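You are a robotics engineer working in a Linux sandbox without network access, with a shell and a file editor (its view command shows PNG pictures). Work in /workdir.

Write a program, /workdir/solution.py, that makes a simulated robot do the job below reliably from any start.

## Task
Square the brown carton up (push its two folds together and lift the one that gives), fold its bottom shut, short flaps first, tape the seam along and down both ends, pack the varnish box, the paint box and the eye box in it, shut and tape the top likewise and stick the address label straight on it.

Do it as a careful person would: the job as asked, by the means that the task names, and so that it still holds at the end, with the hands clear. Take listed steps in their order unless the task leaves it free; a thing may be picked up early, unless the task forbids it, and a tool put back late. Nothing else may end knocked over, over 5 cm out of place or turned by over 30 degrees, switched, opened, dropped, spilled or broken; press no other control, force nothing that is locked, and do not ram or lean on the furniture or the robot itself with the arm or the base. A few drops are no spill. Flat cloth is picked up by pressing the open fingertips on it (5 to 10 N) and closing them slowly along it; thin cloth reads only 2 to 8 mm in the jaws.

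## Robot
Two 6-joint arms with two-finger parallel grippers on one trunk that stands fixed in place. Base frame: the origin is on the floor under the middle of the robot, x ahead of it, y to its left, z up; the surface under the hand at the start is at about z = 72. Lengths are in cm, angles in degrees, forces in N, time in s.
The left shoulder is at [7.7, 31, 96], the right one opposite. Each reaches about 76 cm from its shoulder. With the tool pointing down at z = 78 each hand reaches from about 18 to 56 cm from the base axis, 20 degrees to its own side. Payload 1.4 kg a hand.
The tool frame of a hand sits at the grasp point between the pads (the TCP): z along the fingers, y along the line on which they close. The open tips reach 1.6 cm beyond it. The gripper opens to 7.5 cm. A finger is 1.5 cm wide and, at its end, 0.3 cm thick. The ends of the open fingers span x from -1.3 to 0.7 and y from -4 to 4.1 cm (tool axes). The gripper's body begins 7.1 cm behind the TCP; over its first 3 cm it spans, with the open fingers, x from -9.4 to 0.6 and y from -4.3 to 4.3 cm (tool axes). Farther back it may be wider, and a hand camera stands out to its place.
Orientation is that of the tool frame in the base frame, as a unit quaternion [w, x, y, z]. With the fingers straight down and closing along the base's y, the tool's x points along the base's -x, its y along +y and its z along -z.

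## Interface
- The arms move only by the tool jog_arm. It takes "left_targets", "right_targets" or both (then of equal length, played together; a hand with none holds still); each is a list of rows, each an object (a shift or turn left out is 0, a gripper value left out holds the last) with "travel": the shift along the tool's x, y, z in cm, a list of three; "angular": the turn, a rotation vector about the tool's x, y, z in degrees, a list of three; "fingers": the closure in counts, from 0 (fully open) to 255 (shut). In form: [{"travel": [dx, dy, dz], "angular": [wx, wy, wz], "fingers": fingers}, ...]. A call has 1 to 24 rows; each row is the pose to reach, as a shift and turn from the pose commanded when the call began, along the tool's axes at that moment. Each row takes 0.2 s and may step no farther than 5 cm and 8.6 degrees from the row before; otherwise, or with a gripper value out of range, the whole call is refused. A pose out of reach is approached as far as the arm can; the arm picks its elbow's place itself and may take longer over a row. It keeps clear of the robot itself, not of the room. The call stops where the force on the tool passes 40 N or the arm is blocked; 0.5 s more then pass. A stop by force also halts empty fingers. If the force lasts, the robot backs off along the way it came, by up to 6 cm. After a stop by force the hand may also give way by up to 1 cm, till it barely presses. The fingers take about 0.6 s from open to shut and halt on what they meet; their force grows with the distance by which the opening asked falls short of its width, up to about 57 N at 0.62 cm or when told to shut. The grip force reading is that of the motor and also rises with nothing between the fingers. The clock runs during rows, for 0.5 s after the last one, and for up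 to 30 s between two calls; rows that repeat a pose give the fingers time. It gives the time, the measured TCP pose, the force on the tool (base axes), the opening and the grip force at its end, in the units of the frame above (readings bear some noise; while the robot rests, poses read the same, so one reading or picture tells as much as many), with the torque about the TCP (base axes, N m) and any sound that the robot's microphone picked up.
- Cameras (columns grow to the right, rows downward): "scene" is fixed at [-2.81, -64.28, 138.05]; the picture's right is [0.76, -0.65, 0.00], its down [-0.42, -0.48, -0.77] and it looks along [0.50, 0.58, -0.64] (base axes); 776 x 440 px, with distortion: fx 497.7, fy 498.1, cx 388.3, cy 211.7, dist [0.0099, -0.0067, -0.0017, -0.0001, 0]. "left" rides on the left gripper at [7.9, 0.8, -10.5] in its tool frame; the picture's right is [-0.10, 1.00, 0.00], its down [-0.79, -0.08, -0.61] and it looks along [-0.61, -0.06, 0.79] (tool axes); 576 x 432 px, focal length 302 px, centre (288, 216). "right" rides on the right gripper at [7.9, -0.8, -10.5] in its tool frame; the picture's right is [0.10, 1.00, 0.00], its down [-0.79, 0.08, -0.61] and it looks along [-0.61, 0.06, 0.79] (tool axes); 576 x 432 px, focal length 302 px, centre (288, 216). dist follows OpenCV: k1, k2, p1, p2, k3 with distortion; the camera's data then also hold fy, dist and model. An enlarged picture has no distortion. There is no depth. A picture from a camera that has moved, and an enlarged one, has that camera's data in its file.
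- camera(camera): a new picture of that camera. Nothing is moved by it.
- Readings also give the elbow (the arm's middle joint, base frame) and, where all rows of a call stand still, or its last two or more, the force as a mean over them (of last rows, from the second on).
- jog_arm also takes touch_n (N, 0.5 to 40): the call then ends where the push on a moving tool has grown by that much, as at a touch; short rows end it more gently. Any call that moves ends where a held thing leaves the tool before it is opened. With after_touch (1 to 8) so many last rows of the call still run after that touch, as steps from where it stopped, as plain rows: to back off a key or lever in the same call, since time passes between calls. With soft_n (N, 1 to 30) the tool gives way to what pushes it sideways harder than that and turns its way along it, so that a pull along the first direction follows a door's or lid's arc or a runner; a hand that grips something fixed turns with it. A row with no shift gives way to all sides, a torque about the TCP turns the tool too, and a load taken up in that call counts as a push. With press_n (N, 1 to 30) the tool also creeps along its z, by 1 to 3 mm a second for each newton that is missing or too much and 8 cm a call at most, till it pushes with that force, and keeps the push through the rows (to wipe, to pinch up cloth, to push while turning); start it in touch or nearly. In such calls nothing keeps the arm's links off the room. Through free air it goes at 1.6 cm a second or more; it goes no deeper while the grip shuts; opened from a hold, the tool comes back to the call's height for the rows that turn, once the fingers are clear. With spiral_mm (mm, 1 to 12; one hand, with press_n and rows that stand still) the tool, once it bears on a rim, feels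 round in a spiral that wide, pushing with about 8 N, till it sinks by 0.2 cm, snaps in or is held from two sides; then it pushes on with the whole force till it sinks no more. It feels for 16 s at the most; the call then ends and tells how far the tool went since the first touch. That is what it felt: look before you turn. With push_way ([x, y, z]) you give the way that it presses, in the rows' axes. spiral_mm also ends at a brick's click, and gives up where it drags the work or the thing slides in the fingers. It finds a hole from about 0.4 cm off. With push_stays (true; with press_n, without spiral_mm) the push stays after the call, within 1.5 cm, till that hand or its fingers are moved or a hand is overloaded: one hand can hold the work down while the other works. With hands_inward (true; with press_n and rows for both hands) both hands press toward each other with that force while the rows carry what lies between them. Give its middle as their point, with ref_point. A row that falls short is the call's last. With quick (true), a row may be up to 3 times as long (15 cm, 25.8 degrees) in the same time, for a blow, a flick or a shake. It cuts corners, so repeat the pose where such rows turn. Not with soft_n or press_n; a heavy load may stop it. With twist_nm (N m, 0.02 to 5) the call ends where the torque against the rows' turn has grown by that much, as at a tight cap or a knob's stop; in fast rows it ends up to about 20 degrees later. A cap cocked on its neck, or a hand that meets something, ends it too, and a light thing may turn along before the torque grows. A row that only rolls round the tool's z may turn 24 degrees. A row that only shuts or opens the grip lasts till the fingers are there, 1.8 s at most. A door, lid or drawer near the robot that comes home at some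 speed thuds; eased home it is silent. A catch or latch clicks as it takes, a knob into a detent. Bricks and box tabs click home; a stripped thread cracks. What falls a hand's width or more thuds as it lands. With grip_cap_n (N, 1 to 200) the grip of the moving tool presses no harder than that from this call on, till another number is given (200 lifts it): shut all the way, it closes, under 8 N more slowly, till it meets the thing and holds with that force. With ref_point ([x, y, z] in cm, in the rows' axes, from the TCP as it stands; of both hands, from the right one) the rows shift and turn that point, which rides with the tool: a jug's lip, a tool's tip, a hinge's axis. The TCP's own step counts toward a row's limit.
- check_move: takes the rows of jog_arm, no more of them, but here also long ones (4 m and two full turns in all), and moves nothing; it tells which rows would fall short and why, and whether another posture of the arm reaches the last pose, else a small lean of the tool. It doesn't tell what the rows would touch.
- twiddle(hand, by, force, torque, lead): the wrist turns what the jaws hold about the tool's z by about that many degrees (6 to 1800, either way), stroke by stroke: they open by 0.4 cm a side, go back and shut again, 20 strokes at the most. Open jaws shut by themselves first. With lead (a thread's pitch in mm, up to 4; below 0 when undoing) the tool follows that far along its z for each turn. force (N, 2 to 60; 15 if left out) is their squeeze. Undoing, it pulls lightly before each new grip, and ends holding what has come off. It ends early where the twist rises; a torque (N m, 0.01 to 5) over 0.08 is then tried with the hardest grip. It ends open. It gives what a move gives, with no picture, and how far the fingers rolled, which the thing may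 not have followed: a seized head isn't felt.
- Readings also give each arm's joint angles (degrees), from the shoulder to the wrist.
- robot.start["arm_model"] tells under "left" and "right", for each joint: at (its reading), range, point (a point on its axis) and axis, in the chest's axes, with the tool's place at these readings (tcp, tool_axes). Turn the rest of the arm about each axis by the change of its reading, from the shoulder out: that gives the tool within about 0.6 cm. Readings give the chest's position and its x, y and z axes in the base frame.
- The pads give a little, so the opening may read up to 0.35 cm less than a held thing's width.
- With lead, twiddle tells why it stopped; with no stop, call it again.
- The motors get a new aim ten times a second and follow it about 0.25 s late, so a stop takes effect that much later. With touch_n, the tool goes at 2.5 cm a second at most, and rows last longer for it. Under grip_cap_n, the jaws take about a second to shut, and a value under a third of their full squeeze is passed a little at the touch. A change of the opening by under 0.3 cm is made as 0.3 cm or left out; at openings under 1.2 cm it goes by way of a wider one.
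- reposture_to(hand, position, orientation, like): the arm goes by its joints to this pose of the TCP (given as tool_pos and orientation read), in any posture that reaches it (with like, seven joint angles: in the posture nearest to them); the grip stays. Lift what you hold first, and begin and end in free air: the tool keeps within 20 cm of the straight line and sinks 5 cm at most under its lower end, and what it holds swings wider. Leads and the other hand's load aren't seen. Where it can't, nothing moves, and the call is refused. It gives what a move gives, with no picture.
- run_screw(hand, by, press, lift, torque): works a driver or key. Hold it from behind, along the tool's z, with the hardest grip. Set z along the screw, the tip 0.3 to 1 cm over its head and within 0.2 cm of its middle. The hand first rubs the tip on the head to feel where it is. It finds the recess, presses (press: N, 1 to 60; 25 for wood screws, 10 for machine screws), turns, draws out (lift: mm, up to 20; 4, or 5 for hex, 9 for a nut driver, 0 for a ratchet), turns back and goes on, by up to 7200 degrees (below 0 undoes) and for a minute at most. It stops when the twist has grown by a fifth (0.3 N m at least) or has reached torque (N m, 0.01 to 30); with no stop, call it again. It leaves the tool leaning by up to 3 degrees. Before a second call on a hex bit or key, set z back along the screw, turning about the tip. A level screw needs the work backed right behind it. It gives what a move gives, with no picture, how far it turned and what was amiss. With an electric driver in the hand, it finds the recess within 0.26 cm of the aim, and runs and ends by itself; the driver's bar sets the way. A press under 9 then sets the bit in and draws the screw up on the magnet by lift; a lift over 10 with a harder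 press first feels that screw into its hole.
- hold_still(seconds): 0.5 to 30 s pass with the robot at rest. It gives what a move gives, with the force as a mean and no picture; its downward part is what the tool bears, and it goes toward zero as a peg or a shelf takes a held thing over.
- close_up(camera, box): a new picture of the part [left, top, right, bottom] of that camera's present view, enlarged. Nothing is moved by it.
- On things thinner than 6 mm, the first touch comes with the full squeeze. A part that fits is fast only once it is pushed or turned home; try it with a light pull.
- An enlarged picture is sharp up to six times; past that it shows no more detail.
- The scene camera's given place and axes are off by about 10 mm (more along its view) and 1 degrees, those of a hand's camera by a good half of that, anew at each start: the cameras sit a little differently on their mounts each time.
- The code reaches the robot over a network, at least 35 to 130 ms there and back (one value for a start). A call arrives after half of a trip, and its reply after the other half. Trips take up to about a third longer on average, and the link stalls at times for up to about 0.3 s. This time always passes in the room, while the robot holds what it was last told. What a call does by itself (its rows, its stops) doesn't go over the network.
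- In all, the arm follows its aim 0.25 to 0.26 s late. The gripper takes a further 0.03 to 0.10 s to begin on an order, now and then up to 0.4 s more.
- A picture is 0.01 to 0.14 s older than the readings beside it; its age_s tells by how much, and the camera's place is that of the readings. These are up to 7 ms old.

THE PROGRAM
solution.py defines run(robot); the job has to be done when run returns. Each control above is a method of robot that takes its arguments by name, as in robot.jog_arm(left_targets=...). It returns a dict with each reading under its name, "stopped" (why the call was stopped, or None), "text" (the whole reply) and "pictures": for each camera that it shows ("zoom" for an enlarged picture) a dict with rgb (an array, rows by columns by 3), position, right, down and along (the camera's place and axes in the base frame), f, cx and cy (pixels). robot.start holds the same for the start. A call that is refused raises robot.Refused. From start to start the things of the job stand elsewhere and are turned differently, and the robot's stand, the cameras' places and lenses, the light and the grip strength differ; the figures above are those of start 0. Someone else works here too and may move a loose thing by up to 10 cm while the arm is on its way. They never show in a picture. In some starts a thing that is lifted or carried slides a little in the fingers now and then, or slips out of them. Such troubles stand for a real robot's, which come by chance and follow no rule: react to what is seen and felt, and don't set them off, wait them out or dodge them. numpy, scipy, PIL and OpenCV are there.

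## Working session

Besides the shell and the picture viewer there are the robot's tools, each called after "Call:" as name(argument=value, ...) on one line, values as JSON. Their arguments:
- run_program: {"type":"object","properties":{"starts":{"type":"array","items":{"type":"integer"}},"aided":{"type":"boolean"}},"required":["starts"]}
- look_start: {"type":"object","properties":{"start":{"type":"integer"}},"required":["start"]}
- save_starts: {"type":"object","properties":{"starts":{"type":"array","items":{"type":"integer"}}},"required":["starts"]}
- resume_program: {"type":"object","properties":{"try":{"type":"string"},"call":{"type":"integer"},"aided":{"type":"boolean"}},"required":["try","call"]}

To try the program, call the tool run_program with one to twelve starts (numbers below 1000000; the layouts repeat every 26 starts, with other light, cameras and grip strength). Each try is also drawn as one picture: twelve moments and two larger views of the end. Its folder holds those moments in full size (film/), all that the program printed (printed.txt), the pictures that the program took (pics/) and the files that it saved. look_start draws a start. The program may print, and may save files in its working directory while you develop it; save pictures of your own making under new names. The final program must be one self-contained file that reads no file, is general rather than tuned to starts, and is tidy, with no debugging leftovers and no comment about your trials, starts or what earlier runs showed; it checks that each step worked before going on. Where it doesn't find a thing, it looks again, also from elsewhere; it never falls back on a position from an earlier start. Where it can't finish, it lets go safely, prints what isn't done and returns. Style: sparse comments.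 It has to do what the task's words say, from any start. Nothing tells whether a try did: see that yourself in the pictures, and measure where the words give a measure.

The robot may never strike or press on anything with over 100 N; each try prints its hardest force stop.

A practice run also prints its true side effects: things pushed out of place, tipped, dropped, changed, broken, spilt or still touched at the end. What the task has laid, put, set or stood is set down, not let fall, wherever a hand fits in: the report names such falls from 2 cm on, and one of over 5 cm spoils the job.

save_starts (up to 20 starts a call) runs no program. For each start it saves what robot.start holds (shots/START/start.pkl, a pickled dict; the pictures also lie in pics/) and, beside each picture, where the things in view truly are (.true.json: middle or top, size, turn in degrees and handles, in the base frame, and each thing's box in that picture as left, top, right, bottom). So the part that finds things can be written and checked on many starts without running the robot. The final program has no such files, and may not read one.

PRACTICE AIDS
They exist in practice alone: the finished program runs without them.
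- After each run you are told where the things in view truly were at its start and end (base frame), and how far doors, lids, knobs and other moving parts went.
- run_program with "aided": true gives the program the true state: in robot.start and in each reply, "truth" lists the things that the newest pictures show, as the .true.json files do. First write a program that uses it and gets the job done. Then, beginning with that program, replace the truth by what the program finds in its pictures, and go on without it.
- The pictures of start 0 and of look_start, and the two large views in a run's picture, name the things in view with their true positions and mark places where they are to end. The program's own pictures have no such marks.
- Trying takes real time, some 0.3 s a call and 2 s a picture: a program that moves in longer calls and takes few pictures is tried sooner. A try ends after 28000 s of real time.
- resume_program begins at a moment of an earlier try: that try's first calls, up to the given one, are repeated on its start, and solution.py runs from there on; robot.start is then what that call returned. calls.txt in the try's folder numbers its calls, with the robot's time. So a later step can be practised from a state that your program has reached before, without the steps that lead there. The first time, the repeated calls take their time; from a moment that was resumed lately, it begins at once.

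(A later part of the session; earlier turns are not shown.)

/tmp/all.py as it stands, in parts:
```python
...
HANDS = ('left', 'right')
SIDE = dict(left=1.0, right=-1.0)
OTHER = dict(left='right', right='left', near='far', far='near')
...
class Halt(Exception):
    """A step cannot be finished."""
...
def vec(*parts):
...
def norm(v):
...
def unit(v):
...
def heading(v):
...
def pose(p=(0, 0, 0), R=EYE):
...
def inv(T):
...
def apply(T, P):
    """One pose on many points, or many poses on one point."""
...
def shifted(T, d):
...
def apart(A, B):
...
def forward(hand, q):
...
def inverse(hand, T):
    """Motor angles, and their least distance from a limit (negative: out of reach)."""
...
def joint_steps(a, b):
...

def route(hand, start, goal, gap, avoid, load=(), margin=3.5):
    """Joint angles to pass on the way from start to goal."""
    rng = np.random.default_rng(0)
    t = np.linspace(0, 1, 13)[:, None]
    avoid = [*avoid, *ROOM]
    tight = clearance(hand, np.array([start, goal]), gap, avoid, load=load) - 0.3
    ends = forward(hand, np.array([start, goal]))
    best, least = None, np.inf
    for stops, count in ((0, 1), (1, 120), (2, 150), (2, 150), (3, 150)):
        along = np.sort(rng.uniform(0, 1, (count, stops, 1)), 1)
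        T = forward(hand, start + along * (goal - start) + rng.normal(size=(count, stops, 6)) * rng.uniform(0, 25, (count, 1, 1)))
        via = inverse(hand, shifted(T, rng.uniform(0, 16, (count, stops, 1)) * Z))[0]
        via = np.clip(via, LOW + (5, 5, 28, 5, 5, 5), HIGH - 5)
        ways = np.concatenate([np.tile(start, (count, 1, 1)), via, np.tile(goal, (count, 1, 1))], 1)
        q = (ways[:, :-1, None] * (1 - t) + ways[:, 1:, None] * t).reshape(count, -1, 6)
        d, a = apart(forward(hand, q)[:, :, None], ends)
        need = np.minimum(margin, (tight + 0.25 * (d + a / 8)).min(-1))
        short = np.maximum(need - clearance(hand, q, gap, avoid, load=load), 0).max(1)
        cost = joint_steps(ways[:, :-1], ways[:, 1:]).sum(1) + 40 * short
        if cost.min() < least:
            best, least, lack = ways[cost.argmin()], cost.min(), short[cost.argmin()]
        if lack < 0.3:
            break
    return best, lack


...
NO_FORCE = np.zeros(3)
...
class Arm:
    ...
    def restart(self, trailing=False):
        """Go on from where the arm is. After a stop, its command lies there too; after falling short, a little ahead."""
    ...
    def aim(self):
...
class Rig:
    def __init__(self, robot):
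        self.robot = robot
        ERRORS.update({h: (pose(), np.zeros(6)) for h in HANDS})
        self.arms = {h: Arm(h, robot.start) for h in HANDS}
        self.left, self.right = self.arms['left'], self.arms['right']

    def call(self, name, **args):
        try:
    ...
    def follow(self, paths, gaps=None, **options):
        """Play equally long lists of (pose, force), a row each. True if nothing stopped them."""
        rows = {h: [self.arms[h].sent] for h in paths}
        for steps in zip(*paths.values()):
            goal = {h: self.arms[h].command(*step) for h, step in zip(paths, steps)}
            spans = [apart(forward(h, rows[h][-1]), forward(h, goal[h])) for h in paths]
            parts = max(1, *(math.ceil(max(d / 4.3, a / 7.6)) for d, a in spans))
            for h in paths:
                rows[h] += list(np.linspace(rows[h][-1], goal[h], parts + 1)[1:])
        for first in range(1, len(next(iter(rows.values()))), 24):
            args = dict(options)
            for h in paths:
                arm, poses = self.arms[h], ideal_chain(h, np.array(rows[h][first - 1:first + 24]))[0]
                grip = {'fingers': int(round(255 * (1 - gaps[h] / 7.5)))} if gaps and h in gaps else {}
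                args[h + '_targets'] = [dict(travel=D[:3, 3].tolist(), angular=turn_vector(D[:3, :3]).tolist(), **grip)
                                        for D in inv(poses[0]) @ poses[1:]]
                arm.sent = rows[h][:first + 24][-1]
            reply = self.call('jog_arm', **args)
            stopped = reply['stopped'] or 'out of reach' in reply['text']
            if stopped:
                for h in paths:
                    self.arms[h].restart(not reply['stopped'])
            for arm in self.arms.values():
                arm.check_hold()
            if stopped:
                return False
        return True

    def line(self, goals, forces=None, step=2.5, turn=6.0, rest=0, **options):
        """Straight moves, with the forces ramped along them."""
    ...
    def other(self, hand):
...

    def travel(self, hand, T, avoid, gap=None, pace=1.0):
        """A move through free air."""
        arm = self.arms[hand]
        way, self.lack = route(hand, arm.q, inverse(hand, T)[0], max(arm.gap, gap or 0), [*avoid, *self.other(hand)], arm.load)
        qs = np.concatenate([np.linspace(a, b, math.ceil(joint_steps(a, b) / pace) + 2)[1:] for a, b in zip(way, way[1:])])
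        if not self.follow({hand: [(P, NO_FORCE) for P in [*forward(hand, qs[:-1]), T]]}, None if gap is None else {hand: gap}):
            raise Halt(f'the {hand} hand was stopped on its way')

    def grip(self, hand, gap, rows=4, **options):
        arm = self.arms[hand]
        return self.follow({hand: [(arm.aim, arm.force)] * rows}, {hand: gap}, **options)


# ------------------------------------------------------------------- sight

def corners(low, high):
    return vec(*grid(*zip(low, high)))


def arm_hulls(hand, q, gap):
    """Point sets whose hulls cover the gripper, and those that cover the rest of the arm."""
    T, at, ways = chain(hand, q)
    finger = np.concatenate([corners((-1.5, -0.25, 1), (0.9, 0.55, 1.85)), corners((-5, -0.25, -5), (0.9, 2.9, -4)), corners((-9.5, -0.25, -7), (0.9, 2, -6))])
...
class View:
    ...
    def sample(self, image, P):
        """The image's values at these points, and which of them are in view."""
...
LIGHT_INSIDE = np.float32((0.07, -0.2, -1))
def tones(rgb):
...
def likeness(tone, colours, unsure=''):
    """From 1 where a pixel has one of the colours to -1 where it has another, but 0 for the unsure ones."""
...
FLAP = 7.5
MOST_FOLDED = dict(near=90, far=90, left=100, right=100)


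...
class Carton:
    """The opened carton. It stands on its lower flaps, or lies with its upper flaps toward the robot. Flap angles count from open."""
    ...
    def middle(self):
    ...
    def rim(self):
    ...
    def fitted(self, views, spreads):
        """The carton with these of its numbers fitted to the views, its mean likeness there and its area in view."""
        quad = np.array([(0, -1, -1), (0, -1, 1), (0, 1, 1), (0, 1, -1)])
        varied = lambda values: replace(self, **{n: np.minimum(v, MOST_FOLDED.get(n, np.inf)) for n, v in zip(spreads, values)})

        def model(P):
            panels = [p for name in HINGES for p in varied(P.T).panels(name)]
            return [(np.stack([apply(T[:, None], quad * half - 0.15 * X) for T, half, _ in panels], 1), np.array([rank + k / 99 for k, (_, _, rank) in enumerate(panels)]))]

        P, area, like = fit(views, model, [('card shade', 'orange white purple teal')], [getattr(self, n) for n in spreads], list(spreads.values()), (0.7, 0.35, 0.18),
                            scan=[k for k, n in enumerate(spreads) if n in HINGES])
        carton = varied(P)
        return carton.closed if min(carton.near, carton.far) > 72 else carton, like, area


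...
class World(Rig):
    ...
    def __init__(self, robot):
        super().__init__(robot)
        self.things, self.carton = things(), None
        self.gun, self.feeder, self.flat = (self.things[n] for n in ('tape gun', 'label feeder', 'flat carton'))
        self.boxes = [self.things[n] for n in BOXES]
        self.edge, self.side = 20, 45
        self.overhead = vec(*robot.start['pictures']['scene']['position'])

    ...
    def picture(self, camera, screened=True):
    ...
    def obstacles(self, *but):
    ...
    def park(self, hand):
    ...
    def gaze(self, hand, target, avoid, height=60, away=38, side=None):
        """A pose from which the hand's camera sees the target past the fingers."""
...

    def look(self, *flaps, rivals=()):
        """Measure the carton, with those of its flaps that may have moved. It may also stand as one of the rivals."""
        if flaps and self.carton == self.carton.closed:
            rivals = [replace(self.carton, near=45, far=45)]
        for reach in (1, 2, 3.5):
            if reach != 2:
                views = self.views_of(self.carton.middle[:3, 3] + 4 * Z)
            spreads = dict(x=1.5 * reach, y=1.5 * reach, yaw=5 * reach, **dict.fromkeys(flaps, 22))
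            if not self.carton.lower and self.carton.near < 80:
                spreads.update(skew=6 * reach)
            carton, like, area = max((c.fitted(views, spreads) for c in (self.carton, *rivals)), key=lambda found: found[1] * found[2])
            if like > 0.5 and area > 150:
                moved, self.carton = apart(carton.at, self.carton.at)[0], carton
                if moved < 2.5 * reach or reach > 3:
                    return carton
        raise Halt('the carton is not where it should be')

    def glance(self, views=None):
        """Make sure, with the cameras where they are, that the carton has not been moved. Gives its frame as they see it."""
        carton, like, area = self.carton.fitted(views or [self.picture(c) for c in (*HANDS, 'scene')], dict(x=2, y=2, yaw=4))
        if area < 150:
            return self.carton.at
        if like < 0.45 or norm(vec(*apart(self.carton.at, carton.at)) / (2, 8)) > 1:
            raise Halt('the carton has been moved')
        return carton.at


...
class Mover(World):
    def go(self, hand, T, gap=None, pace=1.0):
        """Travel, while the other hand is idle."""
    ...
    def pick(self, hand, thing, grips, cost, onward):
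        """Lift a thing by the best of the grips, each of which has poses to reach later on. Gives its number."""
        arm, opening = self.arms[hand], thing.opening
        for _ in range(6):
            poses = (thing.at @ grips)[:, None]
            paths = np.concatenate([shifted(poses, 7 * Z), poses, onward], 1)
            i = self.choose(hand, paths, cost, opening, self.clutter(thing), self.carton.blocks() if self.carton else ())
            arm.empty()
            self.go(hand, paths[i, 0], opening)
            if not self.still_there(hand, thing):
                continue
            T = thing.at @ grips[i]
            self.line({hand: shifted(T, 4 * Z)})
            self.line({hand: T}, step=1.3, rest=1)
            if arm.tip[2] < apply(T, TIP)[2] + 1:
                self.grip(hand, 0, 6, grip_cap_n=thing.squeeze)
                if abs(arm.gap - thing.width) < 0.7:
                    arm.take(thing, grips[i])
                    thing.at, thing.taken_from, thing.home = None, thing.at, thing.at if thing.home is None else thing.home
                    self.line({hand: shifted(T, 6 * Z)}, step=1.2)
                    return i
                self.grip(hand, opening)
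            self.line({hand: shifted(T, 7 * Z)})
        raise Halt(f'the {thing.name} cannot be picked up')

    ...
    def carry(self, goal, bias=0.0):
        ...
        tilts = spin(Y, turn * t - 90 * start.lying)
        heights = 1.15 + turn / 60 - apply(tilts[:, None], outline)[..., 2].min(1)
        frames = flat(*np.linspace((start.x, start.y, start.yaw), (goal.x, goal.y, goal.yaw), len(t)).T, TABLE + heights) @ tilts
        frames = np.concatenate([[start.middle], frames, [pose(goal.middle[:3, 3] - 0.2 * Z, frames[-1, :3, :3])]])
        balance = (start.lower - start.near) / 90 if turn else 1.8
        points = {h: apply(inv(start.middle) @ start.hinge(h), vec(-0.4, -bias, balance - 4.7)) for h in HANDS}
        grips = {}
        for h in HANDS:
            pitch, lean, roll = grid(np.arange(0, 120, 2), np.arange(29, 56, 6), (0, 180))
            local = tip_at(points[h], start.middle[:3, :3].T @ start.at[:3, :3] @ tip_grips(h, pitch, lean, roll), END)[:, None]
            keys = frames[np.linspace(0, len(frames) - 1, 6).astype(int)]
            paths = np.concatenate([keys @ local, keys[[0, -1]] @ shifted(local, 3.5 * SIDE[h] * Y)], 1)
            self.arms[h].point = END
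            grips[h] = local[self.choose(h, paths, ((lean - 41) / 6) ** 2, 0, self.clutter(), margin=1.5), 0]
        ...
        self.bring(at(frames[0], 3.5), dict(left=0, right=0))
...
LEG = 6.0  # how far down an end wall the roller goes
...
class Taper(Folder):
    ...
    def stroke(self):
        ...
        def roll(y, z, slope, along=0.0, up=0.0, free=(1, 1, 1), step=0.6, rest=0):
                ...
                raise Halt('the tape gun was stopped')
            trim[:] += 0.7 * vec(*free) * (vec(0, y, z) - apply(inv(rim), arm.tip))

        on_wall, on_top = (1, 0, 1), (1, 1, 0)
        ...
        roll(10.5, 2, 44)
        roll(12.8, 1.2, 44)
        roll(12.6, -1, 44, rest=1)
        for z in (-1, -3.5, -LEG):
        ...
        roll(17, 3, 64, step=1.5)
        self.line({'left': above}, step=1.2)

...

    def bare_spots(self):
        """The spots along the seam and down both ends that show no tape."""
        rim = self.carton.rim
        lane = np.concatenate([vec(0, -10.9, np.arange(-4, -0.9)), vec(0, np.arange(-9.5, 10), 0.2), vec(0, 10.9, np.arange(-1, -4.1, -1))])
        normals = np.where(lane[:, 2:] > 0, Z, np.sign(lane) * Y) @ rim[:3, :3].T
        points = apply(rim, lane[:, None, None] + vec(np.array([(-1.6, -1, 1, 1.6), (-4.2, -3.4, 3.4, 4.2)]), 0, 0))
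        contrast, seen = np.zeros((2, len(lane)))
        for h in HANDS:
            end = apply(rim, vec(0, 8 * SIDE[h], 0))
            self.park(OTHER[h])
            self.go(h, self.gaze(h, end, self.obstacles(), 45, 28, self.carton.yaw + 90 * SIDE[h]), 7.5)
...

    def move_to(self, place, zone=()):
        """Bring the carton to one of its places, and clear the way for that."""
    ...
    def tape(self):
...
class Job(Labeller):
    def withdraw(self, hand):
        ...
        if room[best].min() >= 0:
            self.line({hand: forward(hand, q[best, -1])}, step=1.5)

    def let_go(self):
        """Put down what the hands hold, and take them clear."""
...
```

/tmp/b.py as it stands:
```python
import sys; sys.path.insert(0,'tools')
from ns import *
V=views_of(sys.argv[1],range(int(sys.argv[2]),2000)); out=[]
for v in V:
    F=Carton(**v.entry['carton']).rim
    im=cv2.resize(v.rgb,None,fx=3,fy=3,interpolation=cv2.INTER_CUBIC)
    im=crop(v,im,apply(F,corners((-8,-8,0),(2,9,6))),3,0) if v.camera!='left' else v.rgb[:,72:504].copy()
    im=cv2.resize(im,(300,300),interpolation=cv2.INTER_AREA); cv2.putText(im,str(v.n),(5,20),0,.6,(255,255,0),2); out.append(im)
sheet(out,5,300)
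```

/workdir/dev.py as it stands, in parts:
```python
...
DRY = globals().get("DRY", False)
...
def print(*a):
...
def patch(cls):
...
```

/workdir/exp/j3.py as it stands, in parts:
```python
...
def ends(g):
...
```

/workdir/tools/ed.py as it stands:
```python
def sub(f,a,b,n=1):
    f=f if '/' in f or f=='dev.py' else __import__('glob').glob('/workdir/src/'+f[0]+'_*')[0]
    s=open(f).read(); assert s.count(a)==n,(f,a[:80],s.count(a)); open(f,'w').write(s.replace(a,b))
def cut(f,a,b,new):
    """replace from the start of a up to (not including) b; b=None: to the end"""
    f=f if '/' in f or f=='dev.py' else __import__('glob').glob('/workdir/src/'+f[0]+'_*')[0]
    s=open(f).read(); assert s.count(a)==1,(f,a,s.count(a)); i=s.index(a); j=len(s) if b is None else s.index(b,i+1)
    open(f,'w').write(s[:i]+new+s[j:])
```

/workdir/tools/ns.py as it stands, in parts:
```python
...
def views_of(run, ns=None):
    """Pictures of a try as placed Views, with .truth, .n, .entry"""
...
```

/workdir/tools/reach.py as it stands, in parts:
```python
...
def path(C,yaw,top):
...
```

```bash
cd /workdir
cat > /tmp/e4.py <<'E'
from ed import *
sub('c', "                for h in paths:\n                    self.arms[h].restart(not reply['stopped'])\n", "                for h in HANDS if reply['stopped'] else paths:\n                    self.arms[h].restart(not reply['stopped'])\n")
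cut('c', "    def travel(", "    def grip(", '''    def travel(self, hand, T, avoid, gap=None, pace=1.0):
        """A move through free air. What the hand holds stays over the table."""
        arm = self.arms[hand]
        way, self.lack = route(hand, arm.q, inverse(hand, T)[0], max(arm.gap, gap or 0), [*avoid, *self.other(hand)], arm.load, self.edge + 5 if arm.held else -99)
        qs = np.concatenate([np.linspace(a, b, math.ceil(joint_steps(a, b) / pace) + 2)[1:] for a, b in zip(way, way[1:])])
        if not self.follow({hand: [(P, NO_FORCE) for P in [*forward(hand, qs[:-1]), T]]}, None if gap is None else {hand: gap}):
            raise Halt(f'the {hand} hand was stopped on its way')
        if self.resync(hand):
            self.line({hand: T})

    def resync(self, hand):
        """In free air an arm rests near its aim. If it does not, its command is taken anew from where it is."""
        arm = self.arms[hand]
        astray = lambda: norm(vec(*apart(arm.aim, arm.at)) / (1.5, 3)) > 1
        if astray():
            self.call('hold_still', seconds=0.5)
        if not astray():
            return False
        arm.restart(True)
        return True

''')
sub('c', "        self.left, self.right = self.arms['left'], self.arms['right']\n", "        self.left, self.right = self.arms['left'], self.arms['right']\n        self.edge, self.side = 20, 45\n")
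sub('f', "        self.edge, self.side = 20, 45\n", "")
sub('b', "def route(hand, start, goal, gap, avoid, load=(), margin=3.5):", "def route(hand, start, goal, gap, avoid, load, least_x, margin=3.5):")
sub('b', "        d, a = apart(forward(hand, q)[:, :, None], ends)\n", "        T = forward(hand, q)\n        d, a = apart(T[:, :, None], ends)\n")
sub('b', ".sum(1) + 40 * short\n", ".sum(1) + 40 * short + 3 * np.maximum(min(least_x, *ends[:, 0, 3]) - T[..., 0, 3].min(1), 0)\n")
sub('l', "            self.line({hand: forward(hand, q[best, -1])}, step=1.5)\n", "            self.line({hand: forward(hand, q[best, -1])}, step=1.5)\n        self.resync(hand)\n")

# tape evidence
sub('e', "        carton = varied(P)\n        return carton.closed if min(carton.near, carton.far) > 72 else carton, like, area", '''        return varied(P), like, area

    def tape_shown(self, views):
        """For each spot of the tape's lane, by how much it is more orange than the card beside it; zero if unseen."""
        normals = np.where(LANE[:, 2:] > 0, Z, np.sign(LANE) * Y) @ self.rim[:3, :3].T
        points = apply(self.rim, LANE[:, None, None] + vec(np.array([(-1.6, -1, 1, 1.6), (-4.2, -3.4, 3.4, 4.2)]), 0, 0))
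        contrast, seen = np.zeros((2, len(LANE)))
        for view in views:
            tone, ok = view.sample(cv2.GaussianBlur(tones(view.rgb) - view.grey, (0, 0), 1), points)
            worth = ok.all((1, 2)) * np.maximum((unit(view.pose[:3, 3] - points[:, 0, 0]) * normals).sum(1) - 0.15, 0) ** 2
            warmth = tone[..., 0] - tone[..., 1]
            on, beside = np.median(warmth, 2).T
            contrast, seen = contrast + worth * (on - beside) * (likeness(tone[:, 0], 'orange', 'card shade').mean(1) > 0), seen + worth
        return contrast / np.maximum(seen, 1e-6)''')
sub('e', "MOST_FOLDED = dict(near=90, far=90, left=100, right=100)\n", "MOST_FOLDED = dict(near=60, far=60, left=100, right=100)  # as they rest without tape\nLANE = np.concatenate([vec(0, -10.9, np.arange(-4, -0.9)), vec(0, np.arange(-9.5, 10), 0.2), vec(0, 10.9, np.arange(-1, -4.1, -1))])\nTAPED = 0.12\n")
cut('f', "    def look(", "    def glance(", '''    def look(self, *flaps, rivals=()):
        """Measure the carton, with those of its flaps that may have moved. It may also stand as one of the rivals."""
        for reach in (1, 2, 3.5):
            if reach != 2:
                views = self.views_of(self.carton.middle[:3, 3] + 4 * Z)
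            place = dict(x=1.5 * reach, y=1.5 * reach, yaw=5 * reach)
            guesses = [self.carton, *rivals]
            if self.carton == self.carton.closed:
                carton, like, area = self.carton.fitted(views, place)
                guesses = [replace(carton, near=45, far=45)] * bool(flaps and np.sum(carton.tape_shown(views)[4:-4] > TAPED) < 5)
            if guesses:
                spreads = dict(place, **dict.fromkeys(flaps, 22), **dict(skew=6 * reach) if not self.carton.lower else {})
                carton, like, area = max((c.fitted(views, spreads) for c in guesses), key=lambda found: found[1] * found[2])
            if like > 0.5 and area > 150:
                moved = apart(carton.at, self.carton.at)[0]
                if moved < 2.5 * reach or reach > 3:
                    self.carton = carton
                    return carton
                self.carton = replace(self.carton, x=carton.x, y=carton.y, yaw=carton.yaw) if carton.lying == self.carton.lying else carton
        raise Halt('the carton is not where it should be')

''')
cut('i', "    def bare_spots(", "    def move_to(", '''    def bare_spots(self):
        """The spots along the seam and down both ends that show no tape."""
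        views = []
        for h in HANDS:
            self.park(OTHER[h])
            self.go(h, self.gaze(h, apply(self.carton.rim, 8 * SIDE[h] * Y), self.obstacles(), 45, 28, self.carton.yaw + 90 * SIDE[h]), 7.5)
            views.append(self.picture(h))
        return LANE[self.carton.tape_shown(views) < TAPED]

''')
# carry
sub('g', "np.arange(29, 56, 6), (0, 180))", "np.arange(29 if min(start.left, start.right) < 45 else 17, 56, 6), (0, 180))")
# pick
sub('g', "            paths = np.concatenate([shifted(poses, 7 * Z), poses, onward], 1)\n", "            paths = np.concatenate([shifted(poses @ pose(-5 * Z), 2.5 * Z), poses, shifted(poses, 6 * Z), onward], 1)\n")
sub('g', "            self.line({hand: shifted(T, 4 * Z)})\n", "            self.line({hand: shifted(T @ pose(-2 * Z), 2.3 * Z)})\n")
sub('g', "            self.line({hand: shifted(T, 7 * Z)})\n", "            self.line({hand: shifted(T, 6 * Z)})\n")
# stroke
sub('i', "            trim[:] += 0.7 * vec(*free) * (vec(0, y, z) - apply(inv(rim), arm.tip))\n", "            miss = vec(0, y, z) - apply(inv(rim), arm.tip)\n            trim[:] = np.clip(trim + 0.7 * vec(*free) * miss, -4, 4)\n            G['mem'].setdefault('roll', []).append((y, z, *miss, *trim))\n            return miss\n")
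cut('i', "        roll(12.8, 1.2, 44)\n", "        self.line({'left': above}", '''        for out in (0, 1.2, 2.4, 3.6):
            roll(12.8 + out, 1.2, 44)
            if roll(12.6 + out, -1, 44, free=on_top, rest=1)[2] > -1.3:
                break
        else:
            raise Halt('the roller does not get over the end')
        self.line({'left': down}, {'left': Q @ vec(0, 2.5, -15)})
        for z in (-1, -3.5, -LEG):
            roll(12.2 + out, z, 44, -5.5, -0.5 * (z < -1), on_wall)
        roll(12.4 + out, -LEG + 0.5, 64, -4, free=on_wall)
        self.line({'left': down}, {'left': -15 * Z})
        roll(16 + out, -LEG + 1, 64)
        roll(17 + out, 3, 64, step=1.5)
''')
E
PYTHONPATH=tools python3 /tmp/e4.py && cat > /tmp/c4.py <<'E'
import sys;sys.path.insert(0,'/workdir/tools')
from ns import *
T=[];U=[]
for d in sorted(glob.glob('runs/078*')):
  V=[v for v in views_of(d[5:]) if hasattr(v,'grey')]
  for a,b,c in zip(V,V[1:],V[2:]):
    if (a.camera,b.camera,c.camera)==('left','right','scene') and c.entry['carton'] and not c.entry['carton']['lying'] and not c.entry['carton']['lower'] and a.entry['arms']['left']['gap']<1:
        t={x['name']:x for v in (a,b,c) for x in v.truth}
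        f=t.get('brown carton front bottom flap');top=t.get('brown carton inside')
        if not f or not top or f['centre'][2]<80: continue
        G=c.entry['G']['gauge'];k=Carton(*apply(G,top['top'])[:2],top['yaw']+90+heading(G[:3,0])).closed
        s=k.tape_shown([a,b,c])[4:-4]
        (T if f['now']>85 else U).append((d[-2:],c.n,int((s>TAPED).sum()),round(float(np.median(s)),2)))
print('taped',len(T),sorted(T,key=lambda x:x[2])[:8],np.percentile([x[3] for x in T],(5,50,95)));print('untaped',len(U),sorted(U,key=lambda x:-x[2])[:8])
E
python3 /tmp/c4.py
```

```text
taped 75 [('44', 453, 0, 0.0), ('44', 478, 0, 0.0), ('53', 494, 0, 0.0), ('53', 553, 0, 0.0), ('43', 488, 9, 0.0), ('43', 352, 10, 0.14), ('44', 365, 10, 0.27), ('55', 448, 10, 0.18)] [0.   0.72 0.76]
untaped 49 [('37', 159, 0, 0.0), ('37', 164, 0, 0.0), ('37', 185, 0, 0.0), ('37', 211, 0, 0.0), ('37', 238, 0, 0.0), ('37', 260, 0, 0.0), ('37', 266, 0, 0.0), ('37', 278, 0, 0.0)]
```

```bash
cd /workdir && sed -i 's/^TAPED = 0.12/TAPED = 0.2/' src/e_fit.py && cat >> exp/full.py <<'E'

@patch(Taper)
def stroke(g, old):
    G['mem']['roll'] = []
    try:
        old(g)
    finally:
        if DRY:
            c = g.carton; g.carton = replace(c, x=c.x + 2.8, y=c.y - 3.2, yaw=c.yaw + 9)
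        else:
            print('  roll', ' '.join('%.0f,%.0f:%.1f/%.1f/%.1f' % r[:5] for r in G['mem']['roll'] if max(map(abs, r[2:4])) > 0.7 or r[0] > 12), 'trim', np.round(G['mem']['roll'][-1][5:], 1))

if DRY:
    Carton.tape_shown = lambda c, v: np.ones(len(LANE))
E
python3 tools/b.py exp/full.py && time python3 tools/dry.py 1,17,11,2 | sed 's/ z \[.*//; s/  */ /g' | cut -c1-150 | grep -v "score [1-4][0-9] "
```

```text
--- 1 calls 290 rows 2319 pics 79 cpu 12
14 > slide flat carton [ 34.4 -27. ] {'right': array([[ 0., -11., 1.],
CRASH AttributeError("'NoneType' object has no attribute 'grey'") [('attempt', 2020), ('pack', 1839), ('pack_box', 1815), ('note_if_packed', 2274), ('
--- 17 calls 293 rows 2435 pics 79 cpu 12
25 > slide flat carton [ 39.8 -29.6] {'right': array([[ 0., -11., 1.],
CRASH AttributeError("'NoneType' object has no attribute 'grey'") [('attempt', 2020), ('pack', 1839), ('pack_box', 1815), ('note_if_packed', 2274), ('
--- 11 calls 299 rows 2270 pics 81 cpu 11
12 > slide eye box [40.9 -2. ] {'left': array([[ 0. , 0. , 2.8],
31 > slide flat carton [ 35.7 -29.9] {'right': array([[ 0., -11., 1.],
CRASH AttributeError("'NoneType' object has no attribute 'grey'") [('attempt', 2020), ('pack', 1839), ('pack_box', 1815), ('note_if_packed', 2274), ('
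--- 2 calls 287 rows 2360 pics 77 cpu 10
3 > slide flat carton [ 41.8 -31. ] {'right': array([[ 0., -11., 1.],
14 > slide flat carton [ 40.3 -27. ] {'right': array([[ 0., -11., 1.],
CRASH AttributeError("'NoneType' object has no attribute 'grey'") [('attempt', 2020), ('pack', 1839), ('pack_box', 1815), ('note_if_packed', 2274), ('
real	0m23.079s
user	0m44.729s
sys	0m0.788s
```

```bash
cd /workdir && cat tools/dry.py && cat exp/full.py && wc -l src/*.py
```

```text
"""dry.py layouts [v]: kinematic dry run of solution.py (hands go exactly to their aims) to catch Halts."""
import os;os.environ['OMP_NUM_THREADS']=os.environ['OPENBLAS_NUM_THREADS']='1'
import sys,pickle,json,glob,traceback,time,types
from multiprocessing import Pool
src=open('/workdir/solution.py').read()
def one(s):
    start=pickle.load(open(f'/workdir/shots/{s}/start.pkl','rb'));start.pop('truth',None)
    os.makedirs(f'/tmp/dry{s}',exist_ok=True);os.chdir(f'/tmp/dry{s}')
    for f in glob.glob('*'): os.remove(f)
    mod=types.ModuleType('sol');sys.modules['sol']=mod;M=vars(mod);M['DRY']=True;exec(compile(src,'/workdir/solution.py','exec'),M)
    n=[0,0,0];np=M['np']
    def call(self,name,**a):
        n[0]+=1;M['G']['n']+=1;n[1]+=len(a.get('left_targets') or a.get('right_targets') or [])
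        for h,arm in self.arms.items():
            arm.angles=arm.q
            for r in a.get(h+'_targets',[]):
                if 'fingers' in r: arm.gap=max(7.5*(1-r['fingers']/255),arm.held.width if arm.held else M['G'].get('width',0))
        M['G']['width']=0
        return dict(stopped=None,text='')
    M['Rig'].call=call
    def picture(self,*a,**k): n[2]+=1
    M['World'].picture=picture
    old=M['Mover'].still_there
    og=M['Rig'].grip
    def still(self,hand,thing): n[2]+=2;M['G'].update({'thing':thing} if hasattr(thing,'width') else {});return True
    def grip(self,hand,gap,*a,**k):
        if gap==0 and 'thing' in M['G']: M['G']['width']=M['G'].pop('thing').width
        return og(self,hand,gap,*a,**k)
    M['Mover'].still_there=still;M['Rig'].grip=grip
    def survey(g):
        F,g.edge,g.side=pickle.load(open('/workdir/cache/layouts.pkl','rb'))[s]
        for k,T in F.items(): g.things[k].at=T@M['pose']((0,-7.5*(k=='flat carton'),0))
        for a in g.arms.values(): a.angles=M['REST'];a.restart()
    M['World'].survey=survey
    for k,f in M.get('DRY_PATCHES',{}).items(): setattr(M['Job'],k,f)
    t=time.time()
    M['run'](types.SimpleNamespace(start=start,Refused=Exception))
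    out=open('out.txt').read().splitlines()
    if len(sys.argv)<3: out=[l for l in out if l.startswith(('  score','  lack','HALT','TROUBLE','CRASH')) and 'ZeroDiv' not in l or 'slide' in l]
    return f'--- {s} calls {n[0]} rows {n[1]} pics {n[2]} cpu {time.time()-t:.0f}\n'+'\n'.join(l[:220] for l in out)
L=range(26) if sys.argv[1]=='all' else [int(x)%26 for x in sys.argv[1].split(',')]
with Pool(2,maxtasksperchild=1) as p:
    for r in p.imap(one,L): print(r.strip(),flush=True)

def _init(e, *a):
    Exception.__init__(e, *a)
    print('TROUBLE', G['n'], *a, [f.name for f in traceback.extract_stack() if f.name not in ('<lambda>', 'f', '_init', 'run', 'attempt', 'stage')][-5:])
Halt.__init__ = _init

@patch(Mover)
def release(g, old, hand, goal, *a):
    if g.carton: G['goal'] = inv(g.carton.at) @ goal
    old(g, hand, goal, *a)

@patch(Packer)
def note_if_packed(g, old, box):
    ok = old(g, box)
    if not DRY:
        t = G.get('now', {}).get(box.name)
        print('  inside', box.inside, t and (apply(inv(g.carton.at) @ G['gauge'], t['centre']).round(1), t['yaw'], t['tilt']))
    return ok

@patch(Taper)
def bare_spots(g, old):
    if DRY: return []
    bare = old(g)
    print(G['n'], 'bare', bare[:, 1:].tolist())
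    return bare

if DRY:
    fit = lambda v, m, c, guess, *a, **k: (vec(*guess), 99, 1)
    Job.recover = lambda g: 1 / 0

def stage(k):
    def f(g):
        trouble = g.attempt([*(s for _, s in g.steps()), g.let_go][k])
        if trouble: raise trouble
    return f
run = staged(Job, [(n, stage(k)) for k, n in enumerate('survey square stand seal1 turn pack seal2 label gun clear'.split())])

@patch(Taper)
def stroke(g, old):
    G['mem']['roll'] = []
    try:
        old(g)
    finally:
        if DRY:
            c = g.carton; g.carton = replace(c, x=c.x + 2.8, y=c.y - 3.2, yaw=c.yaw + 9)
        else:
            print('  roll', ' '.join('%.0f,%.0f:%.1f/%.1f/%.1f' % r[:5] for r in G['mem']['roll'] if max(map(abs, r[2:4])) > 0.7 or r[0] > 12), 'trim', np.round(G['mem']['roll'][-1][5:], 1))

if DRY:
    Carton.tape_shown = lambda c, v: np.ones(len(LANE))
   187 src/a_kin.py
   140 src/b_plan.py
   172 src/c_rig.py
   152 src/d_sight.py
   359 src/e_fit.py
   142 src/f_world.py
   190 src/g_move.py
   232 src/h_fold.py
   191 src/i_tape.py
    76 src/j_pack.py
   137 src/k_label.py
    64 src/l_job.py
  2042 total
```

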